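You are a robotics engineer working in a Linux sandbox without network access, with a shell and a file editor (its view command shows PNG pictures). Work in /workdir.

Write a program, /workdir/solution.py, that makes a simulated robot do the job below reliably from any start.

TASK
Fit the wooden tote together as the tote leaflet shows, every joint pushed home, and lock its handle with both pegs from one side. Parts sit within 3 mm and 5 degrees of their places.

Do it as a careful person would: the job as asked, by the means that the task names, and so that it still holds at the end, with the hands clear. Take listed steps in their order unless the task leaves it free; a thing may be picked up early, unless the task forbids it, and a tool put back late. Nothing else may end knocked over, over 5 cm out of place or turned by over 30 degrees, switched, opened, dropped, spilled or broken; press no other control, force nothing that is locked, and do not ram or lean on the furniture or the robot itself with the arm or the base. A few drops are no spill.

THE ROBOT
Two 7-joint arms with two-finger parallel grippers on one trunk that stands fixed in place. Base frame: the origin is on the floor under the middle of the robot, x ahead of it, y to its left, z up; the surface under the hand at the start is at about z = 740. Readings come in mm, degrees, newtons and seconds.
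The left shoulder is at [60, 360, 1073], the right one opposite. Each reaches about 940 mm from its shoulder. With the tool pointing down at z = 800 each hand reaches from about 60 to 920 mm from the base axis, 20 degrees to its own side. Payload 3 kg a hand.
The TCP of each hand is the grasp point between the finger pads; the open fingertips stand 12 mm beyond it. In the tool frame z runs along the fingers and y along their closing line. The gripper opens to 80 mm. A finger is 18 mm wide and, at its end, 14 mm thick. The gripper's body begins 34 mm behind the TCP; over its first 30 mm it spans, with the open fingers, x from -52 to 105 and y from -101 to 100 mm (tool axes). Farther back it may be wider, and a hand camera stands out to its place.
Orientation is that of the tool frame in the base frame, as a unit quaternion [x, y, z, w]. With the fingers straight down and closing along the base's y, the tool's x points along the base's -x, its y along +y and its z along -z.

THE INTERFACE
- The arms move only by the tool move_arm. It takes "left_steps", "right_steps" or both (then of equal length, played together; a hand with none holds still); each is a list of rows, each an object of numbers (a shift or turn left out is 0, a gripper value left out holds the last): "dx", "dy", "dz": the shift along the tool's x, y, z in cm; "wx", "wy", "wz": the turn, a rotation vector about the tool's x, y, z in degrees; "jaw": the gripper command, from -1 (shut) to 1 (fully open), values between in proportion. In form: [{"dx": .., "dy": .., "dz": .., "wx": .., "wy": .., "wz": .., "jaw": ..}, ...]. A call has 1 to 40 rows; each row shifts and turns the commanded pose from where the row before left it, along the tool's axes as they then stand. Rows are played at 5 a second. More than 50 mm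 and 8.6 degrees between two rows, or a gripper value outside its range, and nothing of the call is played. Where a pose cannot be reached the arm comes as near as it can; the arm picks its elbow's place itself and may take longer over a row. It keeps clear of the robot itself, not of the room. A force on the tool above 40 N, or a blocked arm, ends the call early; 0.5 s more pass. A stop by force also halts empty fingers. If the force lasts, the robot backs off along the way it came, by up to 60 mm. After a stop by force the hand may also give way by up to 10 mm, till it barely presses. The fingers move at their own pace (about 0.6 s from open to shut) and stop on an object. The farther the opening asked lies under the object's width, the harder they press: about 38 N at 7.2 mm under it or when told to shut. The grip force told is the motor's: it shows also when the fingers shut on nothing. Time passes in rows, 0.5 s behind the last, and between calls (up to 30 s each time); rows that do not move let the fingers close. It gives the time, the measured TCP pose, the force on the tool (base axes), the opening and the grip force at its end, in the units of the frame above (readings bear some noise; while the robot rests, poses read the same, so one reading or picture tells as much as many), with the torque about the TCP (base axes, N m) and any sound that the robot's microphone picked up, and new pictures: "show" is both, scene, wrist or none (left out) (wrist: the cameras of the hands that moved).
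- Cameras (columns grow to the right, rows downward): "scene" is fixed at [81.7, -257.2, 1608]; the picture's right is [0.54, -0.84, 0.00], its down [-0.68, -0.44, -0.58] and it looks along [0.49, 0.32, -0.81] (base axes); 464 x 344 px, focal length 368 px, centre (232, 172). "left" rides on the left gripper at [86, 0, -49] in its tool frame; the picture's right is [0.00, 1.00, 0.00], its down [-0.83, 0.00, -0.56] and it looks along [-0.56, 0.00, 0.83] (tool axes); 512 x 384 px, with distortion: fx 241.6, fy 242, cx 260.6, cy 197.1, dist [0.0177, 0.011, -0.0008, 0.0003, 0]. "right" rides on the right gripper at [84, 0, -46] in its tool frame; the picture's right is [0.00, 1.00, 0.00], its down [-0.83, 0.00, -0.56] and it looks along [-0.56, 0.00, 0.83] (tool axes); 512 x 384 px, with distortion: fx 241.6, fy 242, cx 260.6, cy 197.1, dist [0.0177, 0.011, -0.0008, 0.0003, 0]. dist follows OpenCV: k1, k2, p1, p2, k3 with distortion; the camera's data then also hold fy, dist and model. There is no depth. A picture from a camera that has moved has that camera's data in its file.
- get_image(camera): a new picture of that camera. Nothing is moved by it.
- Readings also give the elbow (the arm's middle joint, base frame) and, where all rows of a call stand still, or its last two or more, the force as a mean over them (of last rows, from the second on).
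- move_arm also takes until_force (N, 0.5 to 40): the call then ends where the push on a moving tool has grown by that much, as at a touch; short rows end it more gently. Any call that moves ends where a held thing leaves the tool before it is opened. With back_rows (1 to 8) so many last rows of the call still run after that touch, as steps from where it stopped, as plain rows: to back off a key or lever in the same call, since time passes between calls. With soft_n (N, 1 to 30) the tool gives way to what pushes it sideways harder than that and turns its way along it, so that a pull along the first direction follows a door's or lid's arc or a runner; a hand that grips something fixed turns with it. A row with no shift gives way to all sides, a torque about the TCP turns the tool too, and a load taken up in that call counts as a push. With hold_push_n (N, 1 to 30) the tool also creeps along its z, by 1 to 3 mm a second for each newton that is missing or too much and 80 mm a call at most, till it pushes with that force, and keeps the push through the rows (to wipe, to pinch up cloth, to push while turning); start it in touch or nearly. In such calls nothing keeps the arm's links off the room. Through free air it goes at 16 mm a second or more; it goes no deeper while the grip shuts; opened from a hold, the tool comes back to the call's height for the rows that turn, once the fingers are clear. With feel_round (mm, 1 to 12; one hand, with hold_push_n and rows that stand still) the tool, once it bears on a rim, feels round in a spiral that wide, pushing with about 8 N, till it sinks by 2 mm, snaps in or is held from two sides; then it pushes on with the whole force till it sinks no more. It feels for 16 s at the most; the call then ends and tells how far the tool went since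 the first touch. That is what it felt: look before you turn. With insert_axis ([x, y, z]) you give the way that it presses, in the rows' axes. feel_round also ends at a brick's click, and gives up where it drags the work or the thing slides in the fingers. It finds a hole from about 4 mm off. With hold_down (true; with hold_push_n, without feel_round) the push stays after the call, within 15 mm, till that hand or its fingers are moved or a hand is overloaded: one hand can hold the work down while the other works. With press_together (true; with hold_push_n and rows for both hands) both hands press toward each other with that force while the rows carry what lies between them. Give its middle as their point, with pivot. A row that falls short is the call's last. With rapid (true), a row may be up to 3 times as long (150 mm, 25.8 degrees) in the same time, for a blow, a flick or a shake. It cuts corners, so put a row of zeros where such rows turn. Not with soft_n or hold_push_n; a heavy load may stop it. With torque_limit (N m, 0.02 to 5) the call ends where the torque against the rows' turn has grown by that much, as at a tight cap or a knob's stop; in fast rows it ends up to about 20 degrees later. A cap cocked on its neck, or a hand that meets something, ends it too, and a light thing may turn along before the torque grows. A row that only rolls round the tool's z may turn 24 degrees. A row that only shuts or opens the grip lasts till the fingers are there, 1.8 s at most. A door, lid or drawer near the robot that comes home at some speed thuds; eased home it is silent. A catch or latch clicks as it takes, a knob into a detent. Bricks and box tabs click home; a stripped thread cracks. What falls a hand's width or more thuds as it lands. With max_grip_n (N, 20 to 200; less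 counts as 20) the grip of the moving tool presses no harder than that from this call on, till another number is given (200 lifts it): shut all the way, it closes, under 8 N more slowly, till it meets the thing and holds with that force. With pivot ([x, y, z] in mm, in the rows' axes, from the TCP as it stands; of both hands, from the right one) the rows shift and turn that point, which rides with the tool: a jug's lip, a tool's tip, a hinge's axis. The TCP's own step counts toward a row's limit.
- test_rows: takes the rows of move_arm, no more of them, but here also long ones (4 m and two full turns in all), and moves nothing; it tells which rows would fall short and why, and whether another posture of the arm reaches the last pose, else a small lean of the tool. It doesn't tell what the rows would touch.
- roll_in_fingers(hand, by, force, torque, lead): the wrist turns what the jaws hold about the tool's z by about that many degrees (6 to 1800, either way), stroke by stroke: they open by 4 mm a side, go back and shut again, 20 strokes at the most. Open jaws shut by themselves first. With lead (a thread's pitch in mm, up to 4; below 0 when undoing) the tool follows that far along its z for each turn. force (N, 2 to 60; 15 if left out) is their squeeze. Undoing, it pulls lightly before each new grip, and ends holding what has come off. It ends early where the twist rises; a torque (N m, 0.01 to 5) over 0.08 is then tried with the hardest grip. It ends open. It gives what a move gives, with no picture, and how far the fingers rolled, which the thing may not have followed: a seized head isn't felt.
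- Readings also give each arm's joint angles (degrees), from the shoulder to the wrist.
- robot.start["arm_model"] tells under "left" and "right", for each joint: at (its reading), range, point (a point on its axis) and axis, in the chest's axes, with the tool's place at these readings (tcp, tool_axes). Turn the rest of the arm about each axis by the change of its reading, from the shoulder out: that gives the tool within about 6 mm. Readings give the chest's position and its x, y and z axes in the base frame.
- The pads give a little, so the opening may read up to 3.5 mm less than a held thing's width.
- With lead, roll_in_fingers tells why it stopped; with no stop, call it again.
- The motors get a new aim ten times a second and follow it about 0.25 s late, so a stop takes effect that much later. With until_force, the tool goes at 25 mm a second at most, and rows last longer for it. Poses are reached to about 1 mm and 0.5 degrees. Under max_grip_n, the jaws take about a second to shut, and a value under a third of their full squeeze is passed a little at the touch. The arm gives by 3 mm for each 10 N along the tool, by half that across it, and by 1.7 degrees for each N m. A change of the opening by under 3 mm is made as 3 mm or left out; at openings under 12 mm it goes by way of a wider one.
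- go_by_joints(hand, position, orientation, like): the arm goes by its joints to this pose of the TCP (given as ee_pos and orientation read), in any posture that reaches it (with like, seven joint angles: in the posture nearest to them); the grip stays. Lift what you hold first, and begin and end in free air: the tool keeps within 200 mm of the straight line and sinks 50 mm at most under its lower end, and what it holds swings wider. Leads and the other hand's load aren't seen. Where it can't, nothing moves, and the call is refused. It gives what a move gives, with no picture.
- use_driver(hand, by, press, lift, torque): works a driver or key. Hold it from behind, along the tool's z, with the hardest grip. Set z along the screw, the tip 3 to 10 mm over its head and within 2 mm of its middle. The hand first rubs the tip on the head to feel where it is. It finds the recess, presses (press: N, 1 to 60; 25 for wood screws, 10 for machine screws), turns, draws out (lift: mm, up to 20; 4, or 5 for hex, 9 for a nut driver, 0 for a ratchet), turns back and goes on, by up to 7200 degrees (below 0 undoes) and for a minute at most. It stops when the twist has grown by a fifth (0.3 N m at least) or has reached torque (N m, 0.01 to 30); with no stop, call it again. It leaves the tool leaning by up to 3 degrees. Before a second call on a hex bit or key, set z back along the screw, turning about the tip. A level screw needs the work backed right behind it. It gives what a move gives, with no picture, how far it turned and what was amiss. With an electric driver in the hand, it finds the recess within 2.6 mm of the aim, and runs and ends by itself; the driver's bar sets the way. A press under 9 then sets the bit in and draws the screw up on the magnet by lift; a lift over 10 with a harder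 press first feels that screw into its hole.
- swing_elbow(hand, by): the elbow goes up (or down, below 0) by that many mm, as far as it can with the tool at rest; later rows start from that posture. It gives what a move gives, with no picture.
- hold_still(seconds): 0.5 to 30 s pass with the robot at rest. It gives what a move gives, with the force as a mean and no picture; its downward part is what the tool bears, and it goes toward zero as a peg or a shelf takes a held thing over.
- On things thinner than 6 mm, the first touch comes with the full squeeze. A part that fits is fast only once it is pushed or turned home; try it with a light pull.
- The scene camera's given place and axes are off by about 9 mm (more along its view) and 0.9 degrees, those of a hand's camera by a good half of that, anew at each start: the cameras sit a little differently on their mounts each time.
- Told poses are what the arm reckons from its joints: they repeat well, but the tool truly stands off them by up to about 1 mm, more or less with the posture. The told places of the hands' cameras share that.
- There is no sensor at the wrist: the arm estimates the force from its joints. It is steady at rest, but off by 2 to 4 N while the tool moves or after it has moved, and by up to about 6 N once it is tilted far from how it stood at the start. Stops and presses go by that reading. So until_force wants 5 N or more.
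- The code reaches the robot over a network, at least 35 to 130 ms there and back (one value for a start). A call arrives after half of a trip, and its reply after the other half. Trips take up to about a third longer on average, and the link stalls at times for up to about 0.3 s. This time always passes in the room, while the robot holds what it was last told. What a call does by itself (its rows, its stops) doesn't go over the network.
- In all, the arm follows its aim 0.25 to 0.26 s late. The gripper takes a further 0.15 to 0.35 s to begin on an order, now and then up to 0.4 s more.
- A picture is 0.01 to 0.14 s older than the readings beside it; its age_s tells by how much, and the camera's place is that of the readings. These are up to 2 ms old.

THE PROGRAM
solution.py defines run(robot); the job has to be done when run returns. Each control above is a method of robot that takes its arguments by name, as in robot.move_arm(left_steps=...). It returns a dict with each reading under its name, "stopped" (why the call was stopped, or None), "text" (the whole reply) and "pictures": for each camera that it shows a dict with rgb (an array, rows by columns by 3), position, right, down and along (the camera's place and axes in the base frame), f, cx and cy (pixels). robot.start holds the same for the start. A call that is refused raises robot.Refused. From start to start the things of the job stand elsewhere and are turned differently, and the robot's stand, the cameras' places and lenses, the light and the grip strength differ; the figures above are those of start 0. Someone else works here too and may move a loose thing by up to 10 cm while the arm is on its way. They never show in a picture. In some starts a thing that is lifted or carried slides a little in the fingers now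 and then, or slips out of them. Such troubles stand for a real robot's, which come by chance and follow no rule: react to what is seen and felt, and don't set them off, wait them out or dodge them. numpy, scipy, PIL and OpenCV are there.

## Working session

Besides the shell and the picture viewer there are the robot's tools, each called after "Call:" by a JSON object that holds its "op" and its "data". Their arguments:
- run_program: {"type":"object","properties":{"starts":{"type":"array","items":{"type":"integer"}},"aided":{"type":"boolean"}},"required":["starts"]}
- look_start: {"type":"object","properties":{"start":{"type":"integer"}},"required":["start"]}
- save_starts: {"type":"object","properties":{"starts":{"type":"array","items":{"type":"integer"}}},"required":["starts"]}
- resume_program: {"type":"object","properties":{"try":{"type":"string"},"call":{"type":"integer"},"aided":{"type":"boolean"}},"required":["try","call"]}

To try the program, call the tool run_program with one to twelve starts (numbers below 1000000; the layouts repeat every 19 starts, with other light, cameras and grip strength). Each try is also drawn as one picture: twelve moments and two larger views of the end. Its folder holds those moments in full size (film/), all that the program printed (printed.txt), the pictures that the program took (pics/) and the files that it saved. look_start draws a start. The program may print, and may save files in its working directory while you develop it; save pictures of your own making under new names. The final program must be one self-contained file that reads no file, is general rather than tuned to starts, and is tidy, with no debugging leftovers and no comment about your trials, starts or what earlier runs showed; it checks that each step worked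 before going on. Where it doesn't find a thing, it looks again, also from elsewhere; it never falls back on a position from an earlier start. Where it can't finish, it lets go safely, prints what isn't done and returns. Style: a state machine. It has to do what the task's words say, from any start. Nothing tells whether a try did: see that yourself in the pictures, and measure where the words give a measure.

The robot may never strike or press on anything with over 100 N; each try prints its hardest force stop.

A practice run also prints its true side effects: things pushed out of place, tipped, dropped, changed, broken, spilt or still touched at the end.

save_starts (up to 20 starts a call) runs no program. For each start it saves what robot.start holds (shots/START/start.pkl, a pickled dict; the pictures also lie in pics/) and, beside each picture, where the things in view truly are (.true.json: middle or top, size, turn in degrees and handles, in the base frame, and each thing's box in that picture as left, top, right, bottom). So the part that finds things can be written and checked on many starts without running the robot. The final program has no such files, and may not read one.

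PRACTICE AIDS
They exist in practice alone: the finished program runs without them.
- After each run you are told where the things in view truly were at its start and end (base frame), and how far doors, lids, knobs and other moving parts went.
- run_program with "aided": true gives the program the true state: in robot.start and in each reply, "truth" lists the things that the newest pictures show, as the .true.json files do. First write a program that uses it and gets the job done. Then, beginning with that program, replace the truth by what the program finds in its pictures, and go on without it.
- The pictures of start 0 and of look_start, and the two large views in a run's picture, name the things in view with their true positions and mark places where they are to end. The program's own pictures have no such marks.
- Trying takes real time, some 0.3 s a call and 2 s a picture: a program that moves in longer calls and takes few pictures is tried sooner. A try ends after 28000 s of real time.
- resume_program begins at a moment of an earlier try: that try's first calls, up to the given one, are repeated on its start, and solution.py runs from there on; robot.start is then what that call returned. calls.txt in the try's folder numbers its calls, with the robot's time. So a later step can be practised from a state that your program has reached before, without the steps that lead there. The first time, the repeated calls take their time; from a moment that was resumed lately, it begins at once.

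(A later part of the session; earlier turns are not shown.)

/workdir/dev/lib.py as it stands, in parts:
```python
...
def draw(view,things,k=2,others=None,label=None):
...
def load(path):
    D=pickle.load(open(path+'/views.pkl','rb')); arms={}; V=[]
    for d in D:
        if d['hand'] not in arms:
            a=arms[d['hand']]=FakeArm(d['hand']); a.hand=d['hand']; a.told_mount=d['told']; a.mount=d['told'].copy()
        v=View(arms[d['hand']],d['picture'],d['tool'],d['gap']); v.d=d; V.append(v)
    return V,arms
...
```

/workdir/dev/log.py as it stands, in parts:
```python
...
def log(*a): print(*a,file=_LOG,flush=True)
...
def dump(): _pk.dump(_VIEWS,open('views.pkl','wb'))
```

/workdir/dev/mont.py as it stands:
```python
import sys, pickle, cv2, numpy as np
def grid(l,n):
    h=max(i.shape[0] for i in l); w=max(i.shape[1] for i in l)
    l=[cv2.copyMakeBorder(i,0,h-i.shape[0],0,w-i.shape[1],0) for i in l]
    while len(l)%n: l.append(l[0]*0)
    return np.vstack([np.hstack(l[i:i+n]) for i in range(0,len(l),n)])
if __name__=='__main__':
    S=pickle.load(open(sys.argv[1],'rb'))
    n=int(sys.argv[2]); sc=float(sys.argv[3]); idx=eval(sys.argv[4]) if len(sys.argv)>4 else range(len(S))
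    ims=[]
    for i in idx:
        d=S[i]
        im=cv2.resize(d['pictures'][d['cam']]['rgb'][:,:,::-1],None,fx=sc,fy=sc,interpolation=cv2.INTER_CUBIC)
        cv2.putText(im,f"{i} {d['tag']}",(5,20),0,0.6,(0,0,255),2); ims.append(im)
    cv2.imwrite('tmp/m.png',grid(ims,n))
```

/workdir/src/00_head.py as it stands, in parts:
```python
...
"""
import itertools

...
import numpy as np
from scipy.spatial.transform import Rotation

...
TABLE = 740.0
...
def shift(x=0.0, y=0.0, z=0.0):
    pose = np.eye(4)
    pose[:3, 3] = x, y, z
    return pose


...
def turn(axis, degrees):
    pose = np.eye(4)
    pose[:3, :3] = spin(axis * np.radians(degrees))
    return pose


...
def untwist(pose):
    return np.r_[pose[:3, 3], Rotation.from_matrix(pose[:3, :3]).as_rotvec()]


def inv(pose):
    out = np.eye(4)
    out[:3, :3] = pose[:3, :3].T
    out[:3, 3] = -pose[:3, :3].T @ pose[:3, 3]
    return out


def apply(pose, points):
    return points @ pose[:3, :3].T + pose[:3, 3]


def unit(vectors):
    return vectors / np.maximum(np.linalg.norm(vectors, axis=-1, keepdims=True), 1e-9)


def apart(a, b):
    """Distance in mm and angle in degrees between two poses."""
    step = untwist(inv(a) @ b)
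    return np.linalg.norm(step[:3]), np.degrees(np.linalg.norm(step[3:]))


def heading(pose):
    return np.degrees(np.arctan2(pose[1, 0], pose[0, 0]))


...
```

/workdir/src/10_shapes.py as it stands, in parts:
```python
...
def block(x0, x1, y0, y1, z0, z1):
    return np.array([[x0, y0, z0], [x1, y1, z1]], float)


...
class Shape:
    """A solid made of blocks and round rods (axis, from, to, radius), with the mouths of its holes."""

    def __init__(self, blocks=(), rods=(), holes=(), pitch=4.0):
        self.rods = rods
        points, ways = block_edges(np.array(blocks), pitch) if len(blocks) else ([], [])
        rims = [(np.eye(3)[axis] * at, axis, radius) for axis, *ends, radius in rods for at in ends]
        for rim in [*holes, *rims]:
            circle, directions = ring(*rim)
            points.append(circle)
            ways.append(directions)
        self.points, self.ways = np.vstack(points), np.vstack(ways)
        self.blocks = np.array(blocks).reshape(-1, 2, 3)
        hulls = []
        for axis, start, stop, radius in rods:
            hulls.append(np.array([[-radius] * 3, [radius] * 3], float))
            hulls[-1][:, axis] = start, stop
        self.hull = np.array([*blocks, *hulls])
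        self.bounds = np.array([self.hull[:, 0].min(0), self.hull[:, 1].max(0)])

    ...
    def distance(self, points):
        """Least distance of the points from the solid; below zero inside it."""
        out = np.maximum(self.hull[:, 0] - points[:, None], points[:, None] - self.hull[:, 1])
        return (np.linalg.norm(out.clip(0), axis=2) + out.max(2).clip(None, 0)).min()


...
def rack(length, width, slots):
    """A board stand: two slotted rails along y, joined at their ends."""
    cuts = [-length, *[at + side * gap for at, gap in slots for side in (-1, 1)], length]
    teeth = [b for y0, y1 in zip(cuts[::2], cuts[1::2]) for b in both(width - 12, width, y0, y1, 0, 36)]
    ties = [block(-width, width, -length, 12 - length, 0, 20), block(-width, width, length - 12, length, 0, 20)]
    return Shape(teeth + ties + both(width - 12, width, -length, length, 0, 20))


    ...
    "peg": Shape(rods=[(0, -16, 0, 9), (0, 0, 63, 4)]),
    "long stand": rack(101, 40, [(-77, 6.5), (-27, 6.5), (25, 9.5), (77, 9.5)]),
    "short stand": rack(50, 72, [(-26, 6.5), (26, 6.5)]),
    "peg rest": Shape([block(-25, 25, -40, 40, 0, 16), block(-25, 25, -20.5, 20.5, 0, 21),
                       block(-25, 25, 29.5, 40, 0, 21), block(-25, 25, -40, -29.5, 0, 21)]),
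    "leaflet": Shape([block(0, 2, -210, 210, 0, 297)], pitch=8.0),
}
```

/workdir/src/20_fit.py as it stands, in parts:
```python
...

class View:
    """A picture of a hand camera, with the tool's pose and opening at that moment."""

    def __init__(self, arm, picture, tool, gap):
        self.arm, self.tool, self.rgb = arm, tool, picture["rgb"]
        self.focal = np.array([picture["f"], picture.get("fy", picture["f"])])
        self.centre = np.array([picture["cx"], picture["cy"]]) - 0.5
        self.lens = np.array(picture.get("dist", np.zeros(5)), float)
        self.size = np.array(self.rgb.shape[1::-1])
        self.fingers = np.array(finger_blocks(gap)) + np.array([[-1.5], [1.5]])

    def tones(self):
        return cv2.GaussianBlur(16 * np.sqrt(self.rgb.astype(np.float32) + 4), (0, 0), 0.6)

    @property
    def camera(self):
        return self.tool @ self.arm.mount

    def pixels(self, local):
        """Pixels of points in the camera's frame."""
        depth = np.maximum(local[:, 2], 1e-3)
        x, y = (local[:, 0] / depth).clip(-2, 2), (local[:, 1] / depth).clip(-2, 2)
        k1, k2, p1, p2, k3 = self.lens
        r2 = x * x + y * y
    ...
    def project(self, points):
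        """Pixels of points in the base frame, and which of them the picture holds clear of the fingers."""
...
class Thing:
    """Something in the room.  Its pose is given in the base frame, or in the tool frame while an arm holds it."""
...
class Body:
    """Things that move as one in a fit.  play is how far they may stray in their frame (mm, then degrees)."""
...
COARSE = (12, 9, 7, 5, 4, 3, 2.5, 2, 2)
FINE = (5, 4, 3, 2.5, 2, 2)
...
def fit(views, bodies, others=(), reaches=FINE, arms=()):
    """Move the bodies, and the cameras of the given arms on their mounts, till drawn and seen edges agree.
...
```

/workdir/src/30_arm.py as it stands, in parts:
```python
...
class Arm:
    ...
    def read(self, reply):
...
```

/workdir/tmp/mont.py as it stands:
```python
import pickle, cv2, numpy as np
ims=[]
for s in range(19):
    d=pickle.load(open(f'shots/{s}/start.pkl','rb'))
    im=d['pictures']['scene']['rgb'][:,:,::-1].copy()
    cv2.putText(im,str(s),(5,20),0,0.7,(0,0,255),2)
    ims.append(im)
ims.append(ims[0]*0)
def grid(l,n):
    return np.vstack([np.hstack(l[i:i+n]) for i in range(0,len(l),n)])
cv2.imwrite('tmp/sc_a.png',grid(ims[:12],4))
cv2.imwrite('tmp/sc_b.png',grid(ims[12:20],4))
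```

View /workdir/tmp/m.png

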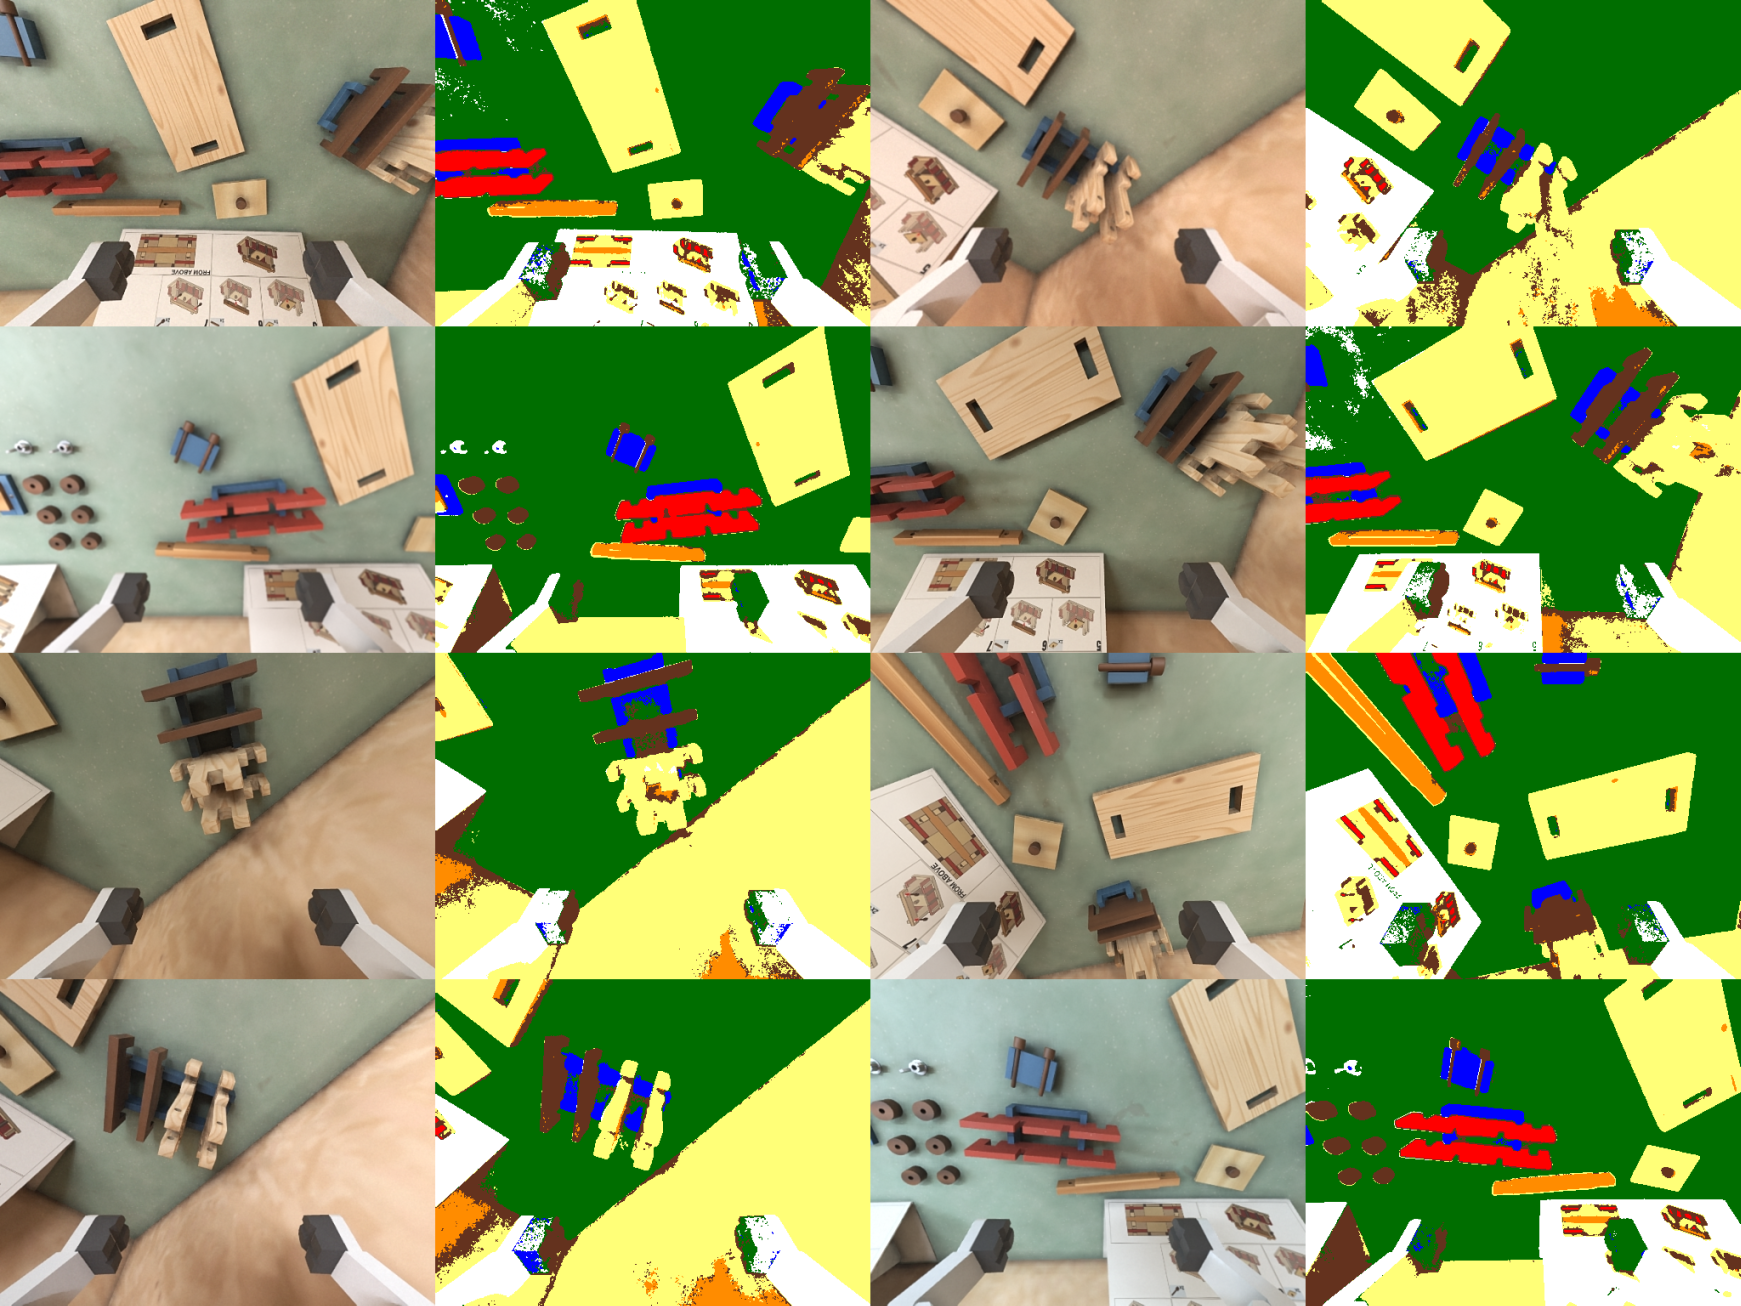

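```bash
cd /workdir && python - <<'E'
import re
p='src/10_shapes.py'; s=open(p).read()
s=s.replace('''    def __init__(self, blocks=(), rods=(), holes=(), pitch=4.0):
        self.rods = rods
''','''    def __init__(self, paint, blocks=(), rods=(), holes=(), pitch=4.0):
        self.paint, self.rods = paint, rods
''')
s=s.replace('''        """Least distance of the points from the solid; below zero inside it."""
        out = np.maximum(self.hull[:, 0] - points[:, None], points[:, None] - self.hull[:, 1])
        return (np.linalg.norm(out.clip(0), axis=2) + out.max(2).clip(None, 0)).min()
''','''        """Distance of each point from the solid; below zero inside it."""
        out = np.maximum(self.hull[:, 0] - points[:, None], points[:, None] - self.hull[:, 1])
        return (np.linalg.norm(out.clip(0), axis=2) + out.max(2).clip(None, 0)).min(1)
''')
s=s.replace('return Shape(teeth','return Shape("blue", teeth')
for k,c in (("floor","pine"),("end","pine"),("side","red"),("divider","brown"),("lid","pine"),("handle","orange"),("peg","brown"),("peg rest","blue"),("leaflet","white")):
    s=s.replace(f'"{k}": Shape(',f'"{k}": Shape("{c}", ')
s=s.replace('block(0, 2, -210, 210, 0, 297)], pitch=8.0','block(0, 40, -210, 210, 0, 297)], pitch=8.0')
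open(p,'w').write(s)
p='src/20_fit.py'; s=open(p).read()
s=s.replace('''class View:
''','''PAINTS = {      # log red/green, log blue/green and log green, each less that of the table
    "table": [(0, 0, 0), (0.05, -0.1, -0.6)],
    "blue": [(-0.18, 0.32, -0.4), (-0.08, 0.18, -1.0)],
    "red": [(0.75, -0.07, -0.8)],
    "orange": [(0.37, -0.27, -0.1), (0.42, -0.3, -0.5)],
    "pine": [(0.19, -0.12, 0.2), (0.22, -0.2, -0.15)],
    "brown": [(0.33, -0.08, -0.7), (0.3, -0.12, -1.2)],
    "white": [(0.07, 0.1, 0.3)],
}


class View:
''')
s=s.replace('''    @property
    def camera(self):''','''    @functools.cached_property
    def paints(self):
        """For each pixel, the number of the nearest of PAINTS."""
        tint = np.log(cv2.blur(self.rgb, (2, 2)).astype(np.float32) + 4)
        tint = np.dstack([tint[..., 0] - tint[..., 1], tint[..., 2] - tint[..., 1], tint[..., 1]])
        table = tint[(np.abs(tint[..., 0] + 0.14) < 0.16) & (tint[..., 1] < -0.02) & (tint[..., 2] > 4.2)]
        tint -= np.median(table, 0) if len(table) > 5000 else (-0.06, -0.12, 5.0)
        weights = np.float32([1, 1, 0.04])
        return np.argmin([np.min([(tint - np.float32(shade)) ** 2 @ weights for shade in shades], 0) for shades in PAINTS.values()], 0).astype(np.int8)

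    @property
    def camera(self):''')
open(p,'w').write(s)
p='src/00_head.py'; s=open(p).read()
s=s.replace('import itertools','import functools\nimport itertools')
open(p,'w').write(s)
E
cat > src/25_spot.py <<'E'
# ---------------------------------------------------------------- searching the pictures

CELL = 4.0
WORKTOP = (280, 1000, -460, 860)        # the searched area: x from, to, y from, to


class Plan:
    """What some views show on level grids over an area of the table."""

    def __init__(self, views, area=WORKTOP):
        self.views, self.levels = views, {}
        self.xs, self.ys = np.arange(area[0], area[1], CELL), np.arange(area[2], area[3], CELL)

    def shares(self, paint, height):
        """For each cell at that height: how many views show the paint there, and how many show the cell at all."""
        if height not in self.levels:
            cells = np.stack(np.meshgrid(self.xs, self.ys, height, indexing="ij"), -1).reshape(-1, 3)
            layers = np.full((len(self.views), len(cells)), -1, np.int8)
            for layer, view in zip(layers, self.views):
                pixels, shown = view.project(cells)
                columns, rows = np.rint(pixels[shown]).astype(int).T
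                layer[shown] = view.paints[rows, columns]
            self.levels[height] = layers.reshape(-1, len(self.xs), len(self.ys))
        layers = self.levels[height]
        return (layers == list(PAINTS).index(paint)).sum(0).astype(np.float32), (layers >= 0).sum(0).astype(np.float32)

    def spot(self, things, count=3):
        """Likely places of things that stand together: (score, shift and turn on the table), best first.

        The things are given as they would rest about the origin.  A place scores where every view shows
        their paint inside them and at least one view shows another paint just outside them.
        """
        corners = np.vstack([apply(thing.pose, thing.shape.points) for thing in things])
        half = int(np.linalg.norm(corners[:, :2], axis=1).max() / CELL) + 5
        steps = CELL * np.arange(-half, half + 1)
        terms = []
        for paint in {thing.shape.paint for thing in things}:
            alike = [thing for thing in things if thing.shape.paint == paint]
            heights = np.hstack([apply(thing.pose, thing.shape.points)[:, 2] for thing in alike])
            low, high = heights.min(), min(heights.max(), TABLE + 150)
            for height in {round(min(high - 3, low + 0.3 * (high - low) + 6)), round(high - 3)}:
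                cells = np.stack(np.meshgrid(steps, steps, height, indexing="ij"), -1).reshape(-1, 3)
                away = np.min([thing.shape.distance(apply(inv(thing.pose), cells)) for thing in alike], 0).reshape(len(steps), -1)
                inside, outside = away <= max(away.min(), 0), (away > 4) & (away < 16)
                painted, seen = self.shares(paint, height)
                terms.append((painted / (seen + 0.2), inside / np.float32(inside.sum())))
                terms.append((-np.where(seen > 0, painted > 0.8 * seen, 0.3).astype(np.float32), outside / np.float32(outside.sum())))
        size = [cv2.getOptimalDFTSize(len(axis) + half) for axis in (self.xs, self.ys)]
        spectra = [fft.rfft2(evidence, size) for evidence, _ in terms]
        best, best_turn = np.full((len(self.xs), len(self.ys)), -1.0), 0
        for degrees in range(0, 360, 6):
            warp = cv2.getRotationMatrix2D((half, half), degrees + 180, 1)
            total = sum(spectrum * fft.rfft2(cv2.warpAffine(pattern, warp, pattern.shape), size) for spectrum, (_, pattern) in zip(spectra, terms))
            score = fft.irfft2(total, size)[half:half + len(self.xs), half:half + len(self.ys)] * 2 / len(terms)
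            best_turn, best = np.where(score > best, degrees, best_turn), np.maximum(score, best)
        places = []
        for _ in range(count):
            i, j = np.unravel_index(best.argmax(), best.shape)
            places.append((best[i, j], shift(self.xs[i], self.ys[j]) @ turn(Z, best_turn[i, j])))
            best[max(i - 5, 0):i + 6, max(j - 5, 0):j + 6] = -1
        return places

    def wall(self):
        """How far to the left the table top is seen to reach."""
        table = self.shares("table", TABLE)[0] > 0
        return self.ys[np.nonzero(table.sum(0) > 20)[0].max(initial=0)]


def kit():
    """The things as they are laid out, in groups that stand together about the origin."""
    board = TABLE + 20
    return {
        "floor": [Thing("floor", shift(z=TABLE + 18))],
        "long stand": [Thing("long stand", shift(z=TABLE)), *[Thing("divider", shift(0, y, board)) for y in (-77, -27)],
                       *[Thing("end", shift(0, y, board)) for y in (25, 77)]],
        "short stand": [Thing("short stand", shift(z=TABLE)), *[Thing("side", shift(0, y, board)) for y in (-26, 26)]],
        "peg rest": [Thing("peg rest", shift(z=TABLE)), *[Thing("peg", shift(-27, y, board)) for y in (-24.5, 24.5)]],
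        "lid": [Thing("lid", shift(z=TABLE + 6))],
        "handle": [Thing("handle", shift(z=TABLE + 15))],
        "leaflet": [Thing("leaflet", shift(z=TABLE + 1) @ turn(Y, 27))],
    }
E
sed -i 's/^from scipy.spatial.transform import Rotation/from scipy import fft\nfrom scipy.spatial.transform import Rotation/' src/00_head.py
cd dev && cat >> lib.py <<'E'
import json
def truth(s):
    out={}
    for f in glob.glob(f'/workdir/shots/{s%19}/pics/*.true.json'):
        for t in json.load(open(f))['things']: out[(t['name'],tuple(t['centre']))]=t
    return list(out.values())
E
cat > t3.py <<'E'
from lib import *
NAME={'floor':'tote floor','long stand':'tote divider','short stand':'tote side','peg rest':'locking peg','lid':'tote lid','handle':'tote handle','leaflet':'tote leaflet'}
for r in sorted(glob.glob('../runs/00[78]_start*')):
    s=int(r.split('start')[1]); V,arms=load(r); t0=time.time(); P=Plan(V); T=truth(s); line=f'{s:2d} wall {P.wall():.0f}'
    for k,g in kit().items():
        c=P.spot(g,8); th=[t for t in g if t.kind==NAME[k].split()[1]]
        cen=np.mean([(c[0][1]@t.pose)[:2,3] for t in th],0); tt=[t for t in T if t['name']==NAME[k]]
        if k=='peg rest': cen=cen+24*c[0][1][:2,0]
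        if k=='leaflet': cen=cen+(96.5,0)
        err=np.linalg.norm(cen-np.mean([t['centre'][:2] for t in tt],0)) if tt else -1
        da=(heading(c[0][1])-tt[0]['yaw']+45)%90-45 if tt else 0
        other=[x[0] for x in c if apart(x[1],c[0][1])[0]>60]
        line+=f' | {k[:5]} {c[0][0]:.2f}/{other[0] if other else 0:.2f} {err:2.0f} {da:2.0f}'
    print(line,f'{time.time()-t0:.1f}s')
E
python t3.py
```

```text
 1 wall 756 | floor 0.93/0.54  2  2 | long  0.21/0.18 559 -12 | short 0.44/0.26  5 -2 | peg r 0.72/0.50  4  2 | lid 0.84/0.77 181 -45 | handl 0.69/0.46  4  0 | leafl 0.33/0.26 -1  0 2.3s
11 wall 560 | floor 0.94/0.52  1 -1 | long  0.55/0.36  6 -2 | short 0.31/0.23  2  4 | peg r 0.69/0.55  2 -1 | lid 0.80/0.79 361 41 | handl 0.67/0.48  2 -2 | leafl 0.37/0.29 -1  0 2.4s
16 wall 704 | floor 0.92/0.54  7  0 | long  0.36/0.33  7 -1 | short 0.35/0.00  3  2 | peg r 0.65/0.54  1  2 | lid 0.75/0.72 266  8 | handl 0.67/0.50  4  2 | leafl 0.37/0.29 -1  0 2.2s
 0 wall 648 | floor 0.91/0.51  4  0 | long  0.34/0.27  6  2 | short 0.47/0.28  8 -3 | peg r 0.61/0.50  8 -4 | lid 0.79/0.70 200 -12 | handl 0.82/0.59  6  0 | leafl 0.42/0.35 -1  0 2.2s
11 wall 560 | floor 0.94/0.52  1 -1 | long  0.61/0.37  9 -2 | short 0.33/0.23  2 -2 | peg r 0.72/0.53  2 -1 | lid 0.80/0.80 350 -43 | handl 0.59/0.42  2 -2 | leafl 0.38/0.33 -1  0 2.2s
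13 wall 672 | floor 0.93/0.51  7  2 | long  0.48/0.34  7  0 | short 0.44/0.24  6  0 | peg r 0.71/0.51  7 -0 | lid 0.85/0.81 313 13 | handl 0.78/0.53  6  1 | leafl 0.38/0.35 -1  0 2.1s
15 wall 664 | floor 0.96/0.57  3  0 | long  0.44/0.28  8  3 | short 0.37/0.20  3  3 | peg r 0.75/0.52  3 -1 | lid 0.78/0.76 215  0 | handl 0.62/0.47  3 -2 | leafl 0.40/0.37 -1  0 2.1s
17 wall 656 | floor 0.94/0.54  3 -1 | long  0.48/0.36  2 -1 | short 0.48/0.29  8  3 | peg r 0.65/0.52  3  1 | lid 0.79/0.76 328 -24 | handl 0.76/0.55  9 -1 | leafl 0.38/0.36 -1  0 2.2s
18 wall 664 | floor 0.91/0.52  4  2 | long  0.49/0.42  1 -2 | short 0.48/0.27  2 -2 | peg r 0.68/0.50  2 -2 | lid 0.78/0.76 281 -1 | handl 0.80/0.56  2  0 | leafl 0.40/0.38 -1  0 2.2s
 2 wall 752 | floor 0.86/0.45  8  3 | long  0.20/0.19  3 -3 | short 0.46/0.25  4 -2 | peg r 0.69/0.47  7 -2 | lid 0.80/0.80 818 28 | handl 0.77/0.58  3  3 | leafl 0.35/0.34 -1  0 2.2s
 3 wall 652 | floor 0.93/0.54  2  1 | long  0.43/0.36  4  1 | short 0.49/0.29  8  1 | peg r 0.64/0.51  4  1 | lid 0.82/0.79 319  3 | handl 0.76/0.52  9  2 | leafl 0.37/0.36 146 -5 2.2s
 5 wall 656 | floor 0.92/0.54  3  1 | long  0.33/0.26 11 -3 | short 0.37/0.00  2  0 | peg r 0.60/0.55  8 -5 | lid 0.75/0.70 328  1 | handl 0.67/0.52  5  4 | leafl 0.43/0.00 -1  0 2.3s
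 7 wall 552 | floor 0.93/0.54  2 -0 | long  0.53/0.36  1  3 | short 0.52/0.31  4 -1 | peg r 0.57/0.47  5 -3 | lid 0.81/0.78 230 30 | handl 0.80/0.56  2  0 | leafl 0.38/0.37 -1  0 2.2s
 8 wall 608 | floor 0.92/0.52  6  1 | long  0.39/0.33  6  1 | short 0.43/0.00  7  1 | peg r 0.66/0.51  6 -0 | lid 0.74/0.74 205 -19 | handl 0.73/0.52  6 -1 | leafl 0.44/0.35 40  0 2.1s
 9 wall 672 | floor 0.83/0.52  3 -1 | long  0.48/0.35  7  1 | short 0.51/0.28  1  0 | peg r 0.66/0.52  4  2 | lid 0.76/0.75 134 33 | handl 0.82/0.57  4  2 | leafl 0.39/0.00 -1  0 2.2s
```

```bash
cd /workdir && python - <<'E'
p='src/25_spot.py'; s=open(p).read()
a=s.index('    def shares('); b=s.index('        size = [cv2')
s=s[:a]+'''    def shares(self, paint, height):
        """For each cell at that height: the weight of the views that show the paint there, and of all that show the cell."""
        if height not in self.levels:
            cells = np.stack(np.meshgrid(self.xs, self.ys, height, indexing="ij"), -1).reshape(-1, 3)
            shares = np.zeros((len(PAINTS), len(cells)), np.float32)
            for view in self.views:
                pixels, shown = view.project(cells)
                columns, rows = np.rint(pixels[shown]).astype(int).T
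                shares[view.paints[rows, columns], shown] += unit(view.camera[:3, 3] - cells[shown])[:, 2] ** 4
            self.levels[height] = shares.reshape(-1, len(self.xs), len(self.ys))
        return self.levels[height][list(PAINTS).index(paint)], self.levels[height].sum(0)

    def spot(self, things, count=3, turns=range(0, 360, 6)):
        """Likely places of things that stand together: (score, shift and turn on the table), best first.

        The things are given as they would rest about the origin.  A place scores where the views show
        the paint of each top face on that face, and at least one view shows another paint beside it.
        """
        boxes = [(np.sort(apply(thing.pose, box), 0), thing.shape.paint if k < len(thing.shape.blocks) else "brown")
                 for thing in things for k, box in enumerate(thing.shape.hull)]
        half = int(max(np.linalg.norm(np.abs(box[:, :2]).max(0)) for box, _ in boxes) / CELL) + 5
        steps = CELL * np.arange(-half, half + 1)
        cells = np.stack(np.meshgrid(steps, steps, indexing="ij"), -1)
        terms, covered, weight = [], np.zeros(cells.shape[:2], bool), 0
        for top, paint in sorted({(round(box[1, 2]), paint) for box, paint in boxes}, reverse=True):
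            away = np.min([np.maximum(box[0, :2] - cells, cells - box[1, :2]).max(2) for box, own in boxes
                           if own == paint and round(box[1, 2]) >= top], 0)
            inside, outside = (away <= 0) & ~covered, (away > 4) & (away < 16) & ~covered
            covered |= inside
            if inside.sum() > 15:
                painted, seen = self.shares(paint, top - 2)
                worth = np.float32(inside.sum() ** 0.25)
                terms.append((painted / (seen + 0.03), inside * worth / np.float32(inside.sum())))
                terms.append((-((painted + 0.02) / (seen + 0.04)) ** 3, outside * worth / np.float32(outside.sum())))
                weight += worth
'''+s[b:]
s=s.replace('range(0, 360, 6):\n            warp','turns:\n            warp').replace('* 2 / len(terms)','/ weight')
s=s.replace('''[Thing("leaflet", shift(z=TABLE + 1) @ turn(Y, 27))]''','''[Thing("leaflet foot", shift(z=TABLE))]''')
open(p,'w').write(s)
p='src/10_shapes.py'; s=open(p).read()
s=s.replace('''    "leaflet": Shape("white", [block(0, 40, -210, 210, 0, 297)], pitch=8.0),''','''    "leaflet": Shape("white", [block(0, 2, -210, 210, 0, 297)], pitch=8.0),
    "leaflet foot": Shape("white", [block(0, 24, -210, 210, 0, 3)]),''')
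open(p,'w').write(s)
E
cd dev && sed -i "s/c=P.spot(g,8)/c=P.spot(g,8,range(-30,31,3) if k=='leaflet' else range(0,360,6))/" t3.py && python t3.py
```

```text
 1 wall 756 | floor 0.96/0.56  2  2 | long  0.22/0.22 501 -12 | short 0.51/0.32  5 -2 | peg r 0.74/0.29  4  2 | lid 0.83/0.38  3 -3 | handl 0.86/0.57  8  0 | leafl 0.58/0.50 -1  0 2.2s
11 wall 560 | floor 0.94/0.57  4 -1 | long  0.51/0.39  9 -2 | short 0.36/0.21  7  4 | peg r 0.72/0.52  2 -1 | lid 0.80/0.48  3 -1 | handl 0.66/0.48  2 -2 | leafl 0.59/0.49 -1  0 2.1s
16 wall 704 | floor 0.93/0.59  9 -0 | long  0.35/0.26  7 -1 | short 0.42/0.24  3  2 | peg r 0.69/0.48  1  2 | lid 0.71/0.51 10  2 | handl 0.72/0.50  4  2 | leafl 0.56/0.49 -1  0 2.1s
 0 wall 648 | floor 0.92/0.52  4 -0 | long  0.35/0.22  6 -4 | short 0.49/0.32  8 -3 | peg r 0.68/0.35 11  2 | lid 0.81/0.43  2 -0 | handl 0.92/0.64  4  0 | leafl 0.59/0.58 -1  0 2.3s
11 wall 560 | floor 0.95/0.56  4 -1 | long  0.58/0.41  3  4 | short 0.38/0.23  6 -2 | peg r 0.73/0.53  2 -1 | lid 0.83/0.43  3 -1 | handl 0.60/0.44  6 -2 | leafl 0.60/0.52 -1  0 2.2s
13 wall 672 | floor 0.95/0.53  7  2 | long  0.45/0.29  7  0 | short 0.52/0.30  2  0 | peg r 0.72/0.52  7 -0 | lid 0.81/0.53  6  1 | handl 0.90/0.64  1  1 | leafl 0.62/0.59 -1  0 2.2s
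15 wall 664 | floor 0.97/0.57  5  0 | long  0.43/0.26  2 -3 | short 0.46/0.26  7  3 | peg r 0.78/0.37  3 -1 | lid 0.78/0.44  4  0 | handl 0.65/0.49  3 -2 | leafl 0.55/0.47 -1  0 2.1s
17 wall 656 | floor 0.96/0.57  3 -1 | long  0.46/0.27  5 -1 | short 0.53/0.31  9 -3 | peg r 0.66/0.40  7  1 | lid 0.83/0.45  4  0 | handl 0.83/0.61 12 -1 | leafl 0.57/0.57 -1  0 2.1s
18 wall 664 | floor 0.94/0.54  4  2 | long  0.46/0.28  6 -2 | short 0.54/0.32  2 -2 | peg r 0.69/0.44  4  4 | lid 0.81/0.46  1 -1 | handl 0.88/0.60  4  0 | leafl 0.64/0.59 -1  0 2.1s
 2 wall 752 | floor 0.90/0.49  6  3 | long  0.28/0.19  3 -3 | short 0.54/0.34  4 -2 | peg r 0.66/0.29  7 -2 | lid 0.83/0.40  0 -2 | handl 0.85/0.62  5  3 | leafl 0.58/0.56 -1  0 2.0s
 3 wall 652 | floor 0.95/0.56  4  1 | long  0.43/0.26  8  1 | short 0.52/0.31 10  1 | peg r 0.64/0.43  4  1 | lid 0.80/0.47  6  3 | handl 0.90/0.62 17  2 | leafl 0.67/0.60 nan  1 2.1s
 5 wall 656 | floor 0.93/0.53  1  1 | long  0.35/0.22  8 -3 | short 0.45/0.29  2 -0 | peg r 0.57/0.33 11  1 | lid 0.82/0.43  3  1 | handl 0.77/0.55 10  4 | leafl 0.59/0.51 -1  0 2.2s
 7 wall 552 | floor 0.94/0.56  2 -0 | long  0.52/0.30  1  3 | short 0.52/0.31  6 -1 | peg r 0.63/0.43  5 -3 | lid 0.75/0.47  2 -0 | handl 0.87/0.62  9  0 | leafl 0.61/0.55 -1  0 2.1s
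 8 wall 608 | floor 0.93/0.52  4  1 | long  0.42/0.23  6  1 | short 0.49/0.27  7  1 | peg r 0.70/0.39  6 -0 | lid 0.80/0.44  4 -1 | handl 0.88/0.61  6 -1 | leafl 0.62/0.51 nan  0 2.2s
 9 wall 672 | floor 0.88/0.53  3 -1 | long  0.45/0.27  7  1 | short 0.57/0.32  1  0 | peg r 0.68/0.48  3  2 | lid 0.82/0.50  3 -3 | handl 0.89/0.62  1  2 | leafl 0.61/0.53 -1  0 2.1s
numpy/_core/fromnumeric.py:3860: RuntimeWarning: Mean of empty slice.
  return _methods._mean(a, axis=axis, dtype=dtype,
numpy/_core/_methods.py:144: RuntimeWarning: invalid value encountered in scalar divide
  ret = ret.dtype.type(ret / rcount)
```

```bash
cd /workdir/dev && cat > t4.py <<'E'
from lib import *
FLAT=np.array([15,15,0.5,0.1,0.1,8])
WIDE=(16,14,12,9,7,5,4,3,2.5,2,2)
res={}
for r in sorted(glob.glob('../runs/00[78]_start*')):
    s=int(r.split('start')[1]); V,arms=load(r); t0=time.time(); P=Plan(V); line=f'{s:2d}'; A=list(arms.values()); known=[]; bodies=[]
    for k,g in kit().items():
        best=None; ms=[]
        if k=='floor': cands=P.spot(g,1)
        else: cands=P.spot(g,3,range(-30,31,3) if k=='leaflet' else range(0,360,6))
        if k=='leaflet': g=[Thing('leaflet',shift(z=TABLE+1)@turn(Y,27))]
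        for sc,T in cands:
            th=[Thing(t.kind,T@t.pose) for t in g]; b=Body(th,FLAT,T@shift(z=TABLE))
            fit(V,[b],known,WIDE if k=='floor' else COARSE,A if k=='floor' else ())
            ms.append(f'{b.match:.2f}')
            if best is None or b.match>best.match+0.02: best=b
        known+=best.things; bodies.append(best); line+=f' | {k[:5]} '+'/'.join(ms)
        if k=='floor': P=Plan(V)
    m0=[untwist(inv(a.told_mount)@a.mount) for a in A]
    fit(V,bodies[:-1],known,FINE,A)
    m1=[untwist(inv(a.told_mount)@a.mount) for a in A]
    print(line,f'{time.time()-t0:.1f}s',' '.join(f'{b.match:.2f}' for b in bodies),np.abs(np.array(m1)-m0)[:,:3].max().round(1),bodies[-1].frame[:2,3].round(),round(heading(bodies[-1].frame)))
    res[r]=dict(things=[(t.kind,t.pose) for t in known],wall=P.wall(),mounts={h:a.mount for h,a in arms.items()})
    if s in (1,5): cv2.imwrite(f'../tmp/f{s}.png',grid([draw(v,known,1) for v in V[2:]],3))
pickle.dump(res,open('../tmp/scenes.pkl','wb'))
E
python t4.py
```

```text
 1 | floor 0.90 | long  0.21/0.18/0.19 | short 0.95/0.55/0.31 | peg r 0.84/0.51/0.51 | lid 0.83/0.38/0.68 | handl 0.89/0.57/0.54 | leafl 0.88/0.77/0.76 5.6s 0.87 0.21 0.94 0.85 0.84 0.89 0.88 0.6 [852. 255.] -1
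11 | floor 0.91 | long  0.89/0.62/0.51 | short 0.88/0.24/0.31 | peg r 0.91/0.63/0.46 | lid 0.84/0.55/0.48 | handl 0.93/0.64/0.66 | leafl 0.96/0.68/0.80 4.9s 0.91 0.89 0.89 0.91 0.84 0.93 0.96 0.4 [858.  74.] 0
16 | floor 0.89 | long  0.86/0.25/0.26 | short 0.70/0.29/0.41 | peg r 0.56/0.62/0.60 | lid 0.79/0.47/0.44 | handl 0.67/0.46/0.46 | leafl 0.71/0.72/0.71 4.8s 0.89 0.86 0.87 0.61 0.86 0.79 0.71 5.1 [900. 218.] 0
 0 | floor 0.94 | long  0.90/0.53/0.18 | short 0.95/0.57/0.39 | peg r 0.89/0.52/0.51 | lid 0.84/0.49/0.53 | handl 0.90/0.55/0.60 | leafl 0.35/0.29/0.83 5.0s 0.94 0.90 0.95 0.87 0.84 0.92 0.83 1.2 [851. 180.] -2
11 | floor 0.95 | long  0.88/0.50/0.64 | short 0.89/0.50/0.34 | peg r 0.92/0.55/0.49 | lid 0.82/0.57/0.33 | handl 0.66/0.43/0.38 | leafl 0.95/0.33/0.71 4.9s 0.95 0.88 0.90 0.92 0.83 0.89 0.95 0.7 [857.  74.] 0
13 | floor 0.97 | long  0.86/0.46/0.18 | short 0.94/0.57/0.57 | peg r 0.84/0.64/0.50 | lid 0.85/0.52/0.46 | handl 0.90/0.63/0.55 | leafl 0.32/0.24/0.94 5.0s 0.97 0.86 0.94 0.84 0.87 0.89 0.94 0.9 [846. 160.] 0
15 | floor 0.86 | long  0.90/0.68/0.52 | short 0.93/0.31/0.52 | peg r 0.89/0.52/0.66 | lid 0.83/0.44/0.41 | handl 0.89/0.70/0.64 | leafl 0.93/0.63/0.76 5.0s 0.86 0.90 0.93 0.89 0.83 0.89 0.93 0.4 [904. 149.] -1
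17 | floor 0.94 | long  0.82/0.60/0.36 | short 0.91/0.54/0.51 | peg r 0.82/0.57/0.53 | lid 0.83/0.26/0.17 | handl 0.87/0.60/0.55 | leafl 0.35/0.24/0.95 4.7s 0.95 0.82 0.92 0.83 0.84 0.90 0.95 0.9 [846. 159.] 0
18 | floor 0.96 | long  0.88/0.27/0.48 | short 0.95/0.58/0.57 | peg r 0.86/0.47/0.54 | lid 0.88/0.71/0.51 | handl 0.90/0.61/0.60 | leafl 0.44/0.33/0.95 5.0s 0.96 0.88 0.95 0.86 0.88 0.90 0.95 1.0 [847. 160.] 0
 2 | floor 0.93 | long  0.88/0.15/0.20 | short 0.92/0.55/0.55 | peg r 0.84/0.44/0.46 | lid 0.82/1.00/0.77 | handl 0.89/0.55/0.63 | leafl 0.91/0.29/0.29 5.1s 0.93 0.87 0.92 0.85 1.00 0.91 0.91 1.0 [848. 275.] 1
 3 | floor 0.95 | long  0.83/0.43/0.23 | short 0.92/0.54/0.56 | peg r 0.85/0.62/0.57 | lid 0.82/0.63/0.93 | handl 0.81/0.49/0.55 | leafl 0.33/0.93/0.30 4.9s 0.95 0.83 0.92 0.83 0.89 0.81 0.93 1.3 [853. 184.] 0
 5 | floor 0.92 | long  0.84/0.48/0.34 | short 0.89/0.47/0.50 | peg r 0.83/0.42/0.34 | lid 0.81/0.29/0.59 | handl 0.79/0.44/0.50 | leafl 0.88/0.76/0.86 5.2s 0.92 0.85 0.92 0.83 0.80 0.86 0.88 2.3 [903. 182.] 1
 7 | floor 0.92 | long  0.84/0.61/0.40 | short 0.90/0.58/0.57 | peg r 0.85/0.51/0.54 | lid 0.85/0.70/0.37 | handl 0.77/0.54/0.53 | leafl 0.22/0.30/0.83 5.0s 0.90 0.87 0.90 0.82 0.87 0.85 0.83 1.9 [845.  15.] 0
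 8 | floor 0.91 | long  0.86/0.40/0.48 | short 0.92/0.54/0.53 | peg r 0.83/0.43/0.48 | lid 0.81/0.40/0.72 | handl 0.87/0.49/0.59 | leafl 0.94/0.57/0.79 5.1s 0.91 0.86 0.92 0.83 0.81 0.88 0.94 0.7 [893.  31.] 0
 9 | floor 0.97 | long  0.85/0.40/0.42 | short 0.95/0.55/0.55 | peg r 0.82/0.58/0.50 | lid 0.90/0.43/0.41 | handl 0.91/0.58/0.62 | leafl 0.91/0.36/0.29 5.0s 0.97 0.86 0.95 0.82 0.90 0.92 0.91 1.3 [852. 185.] -1
```

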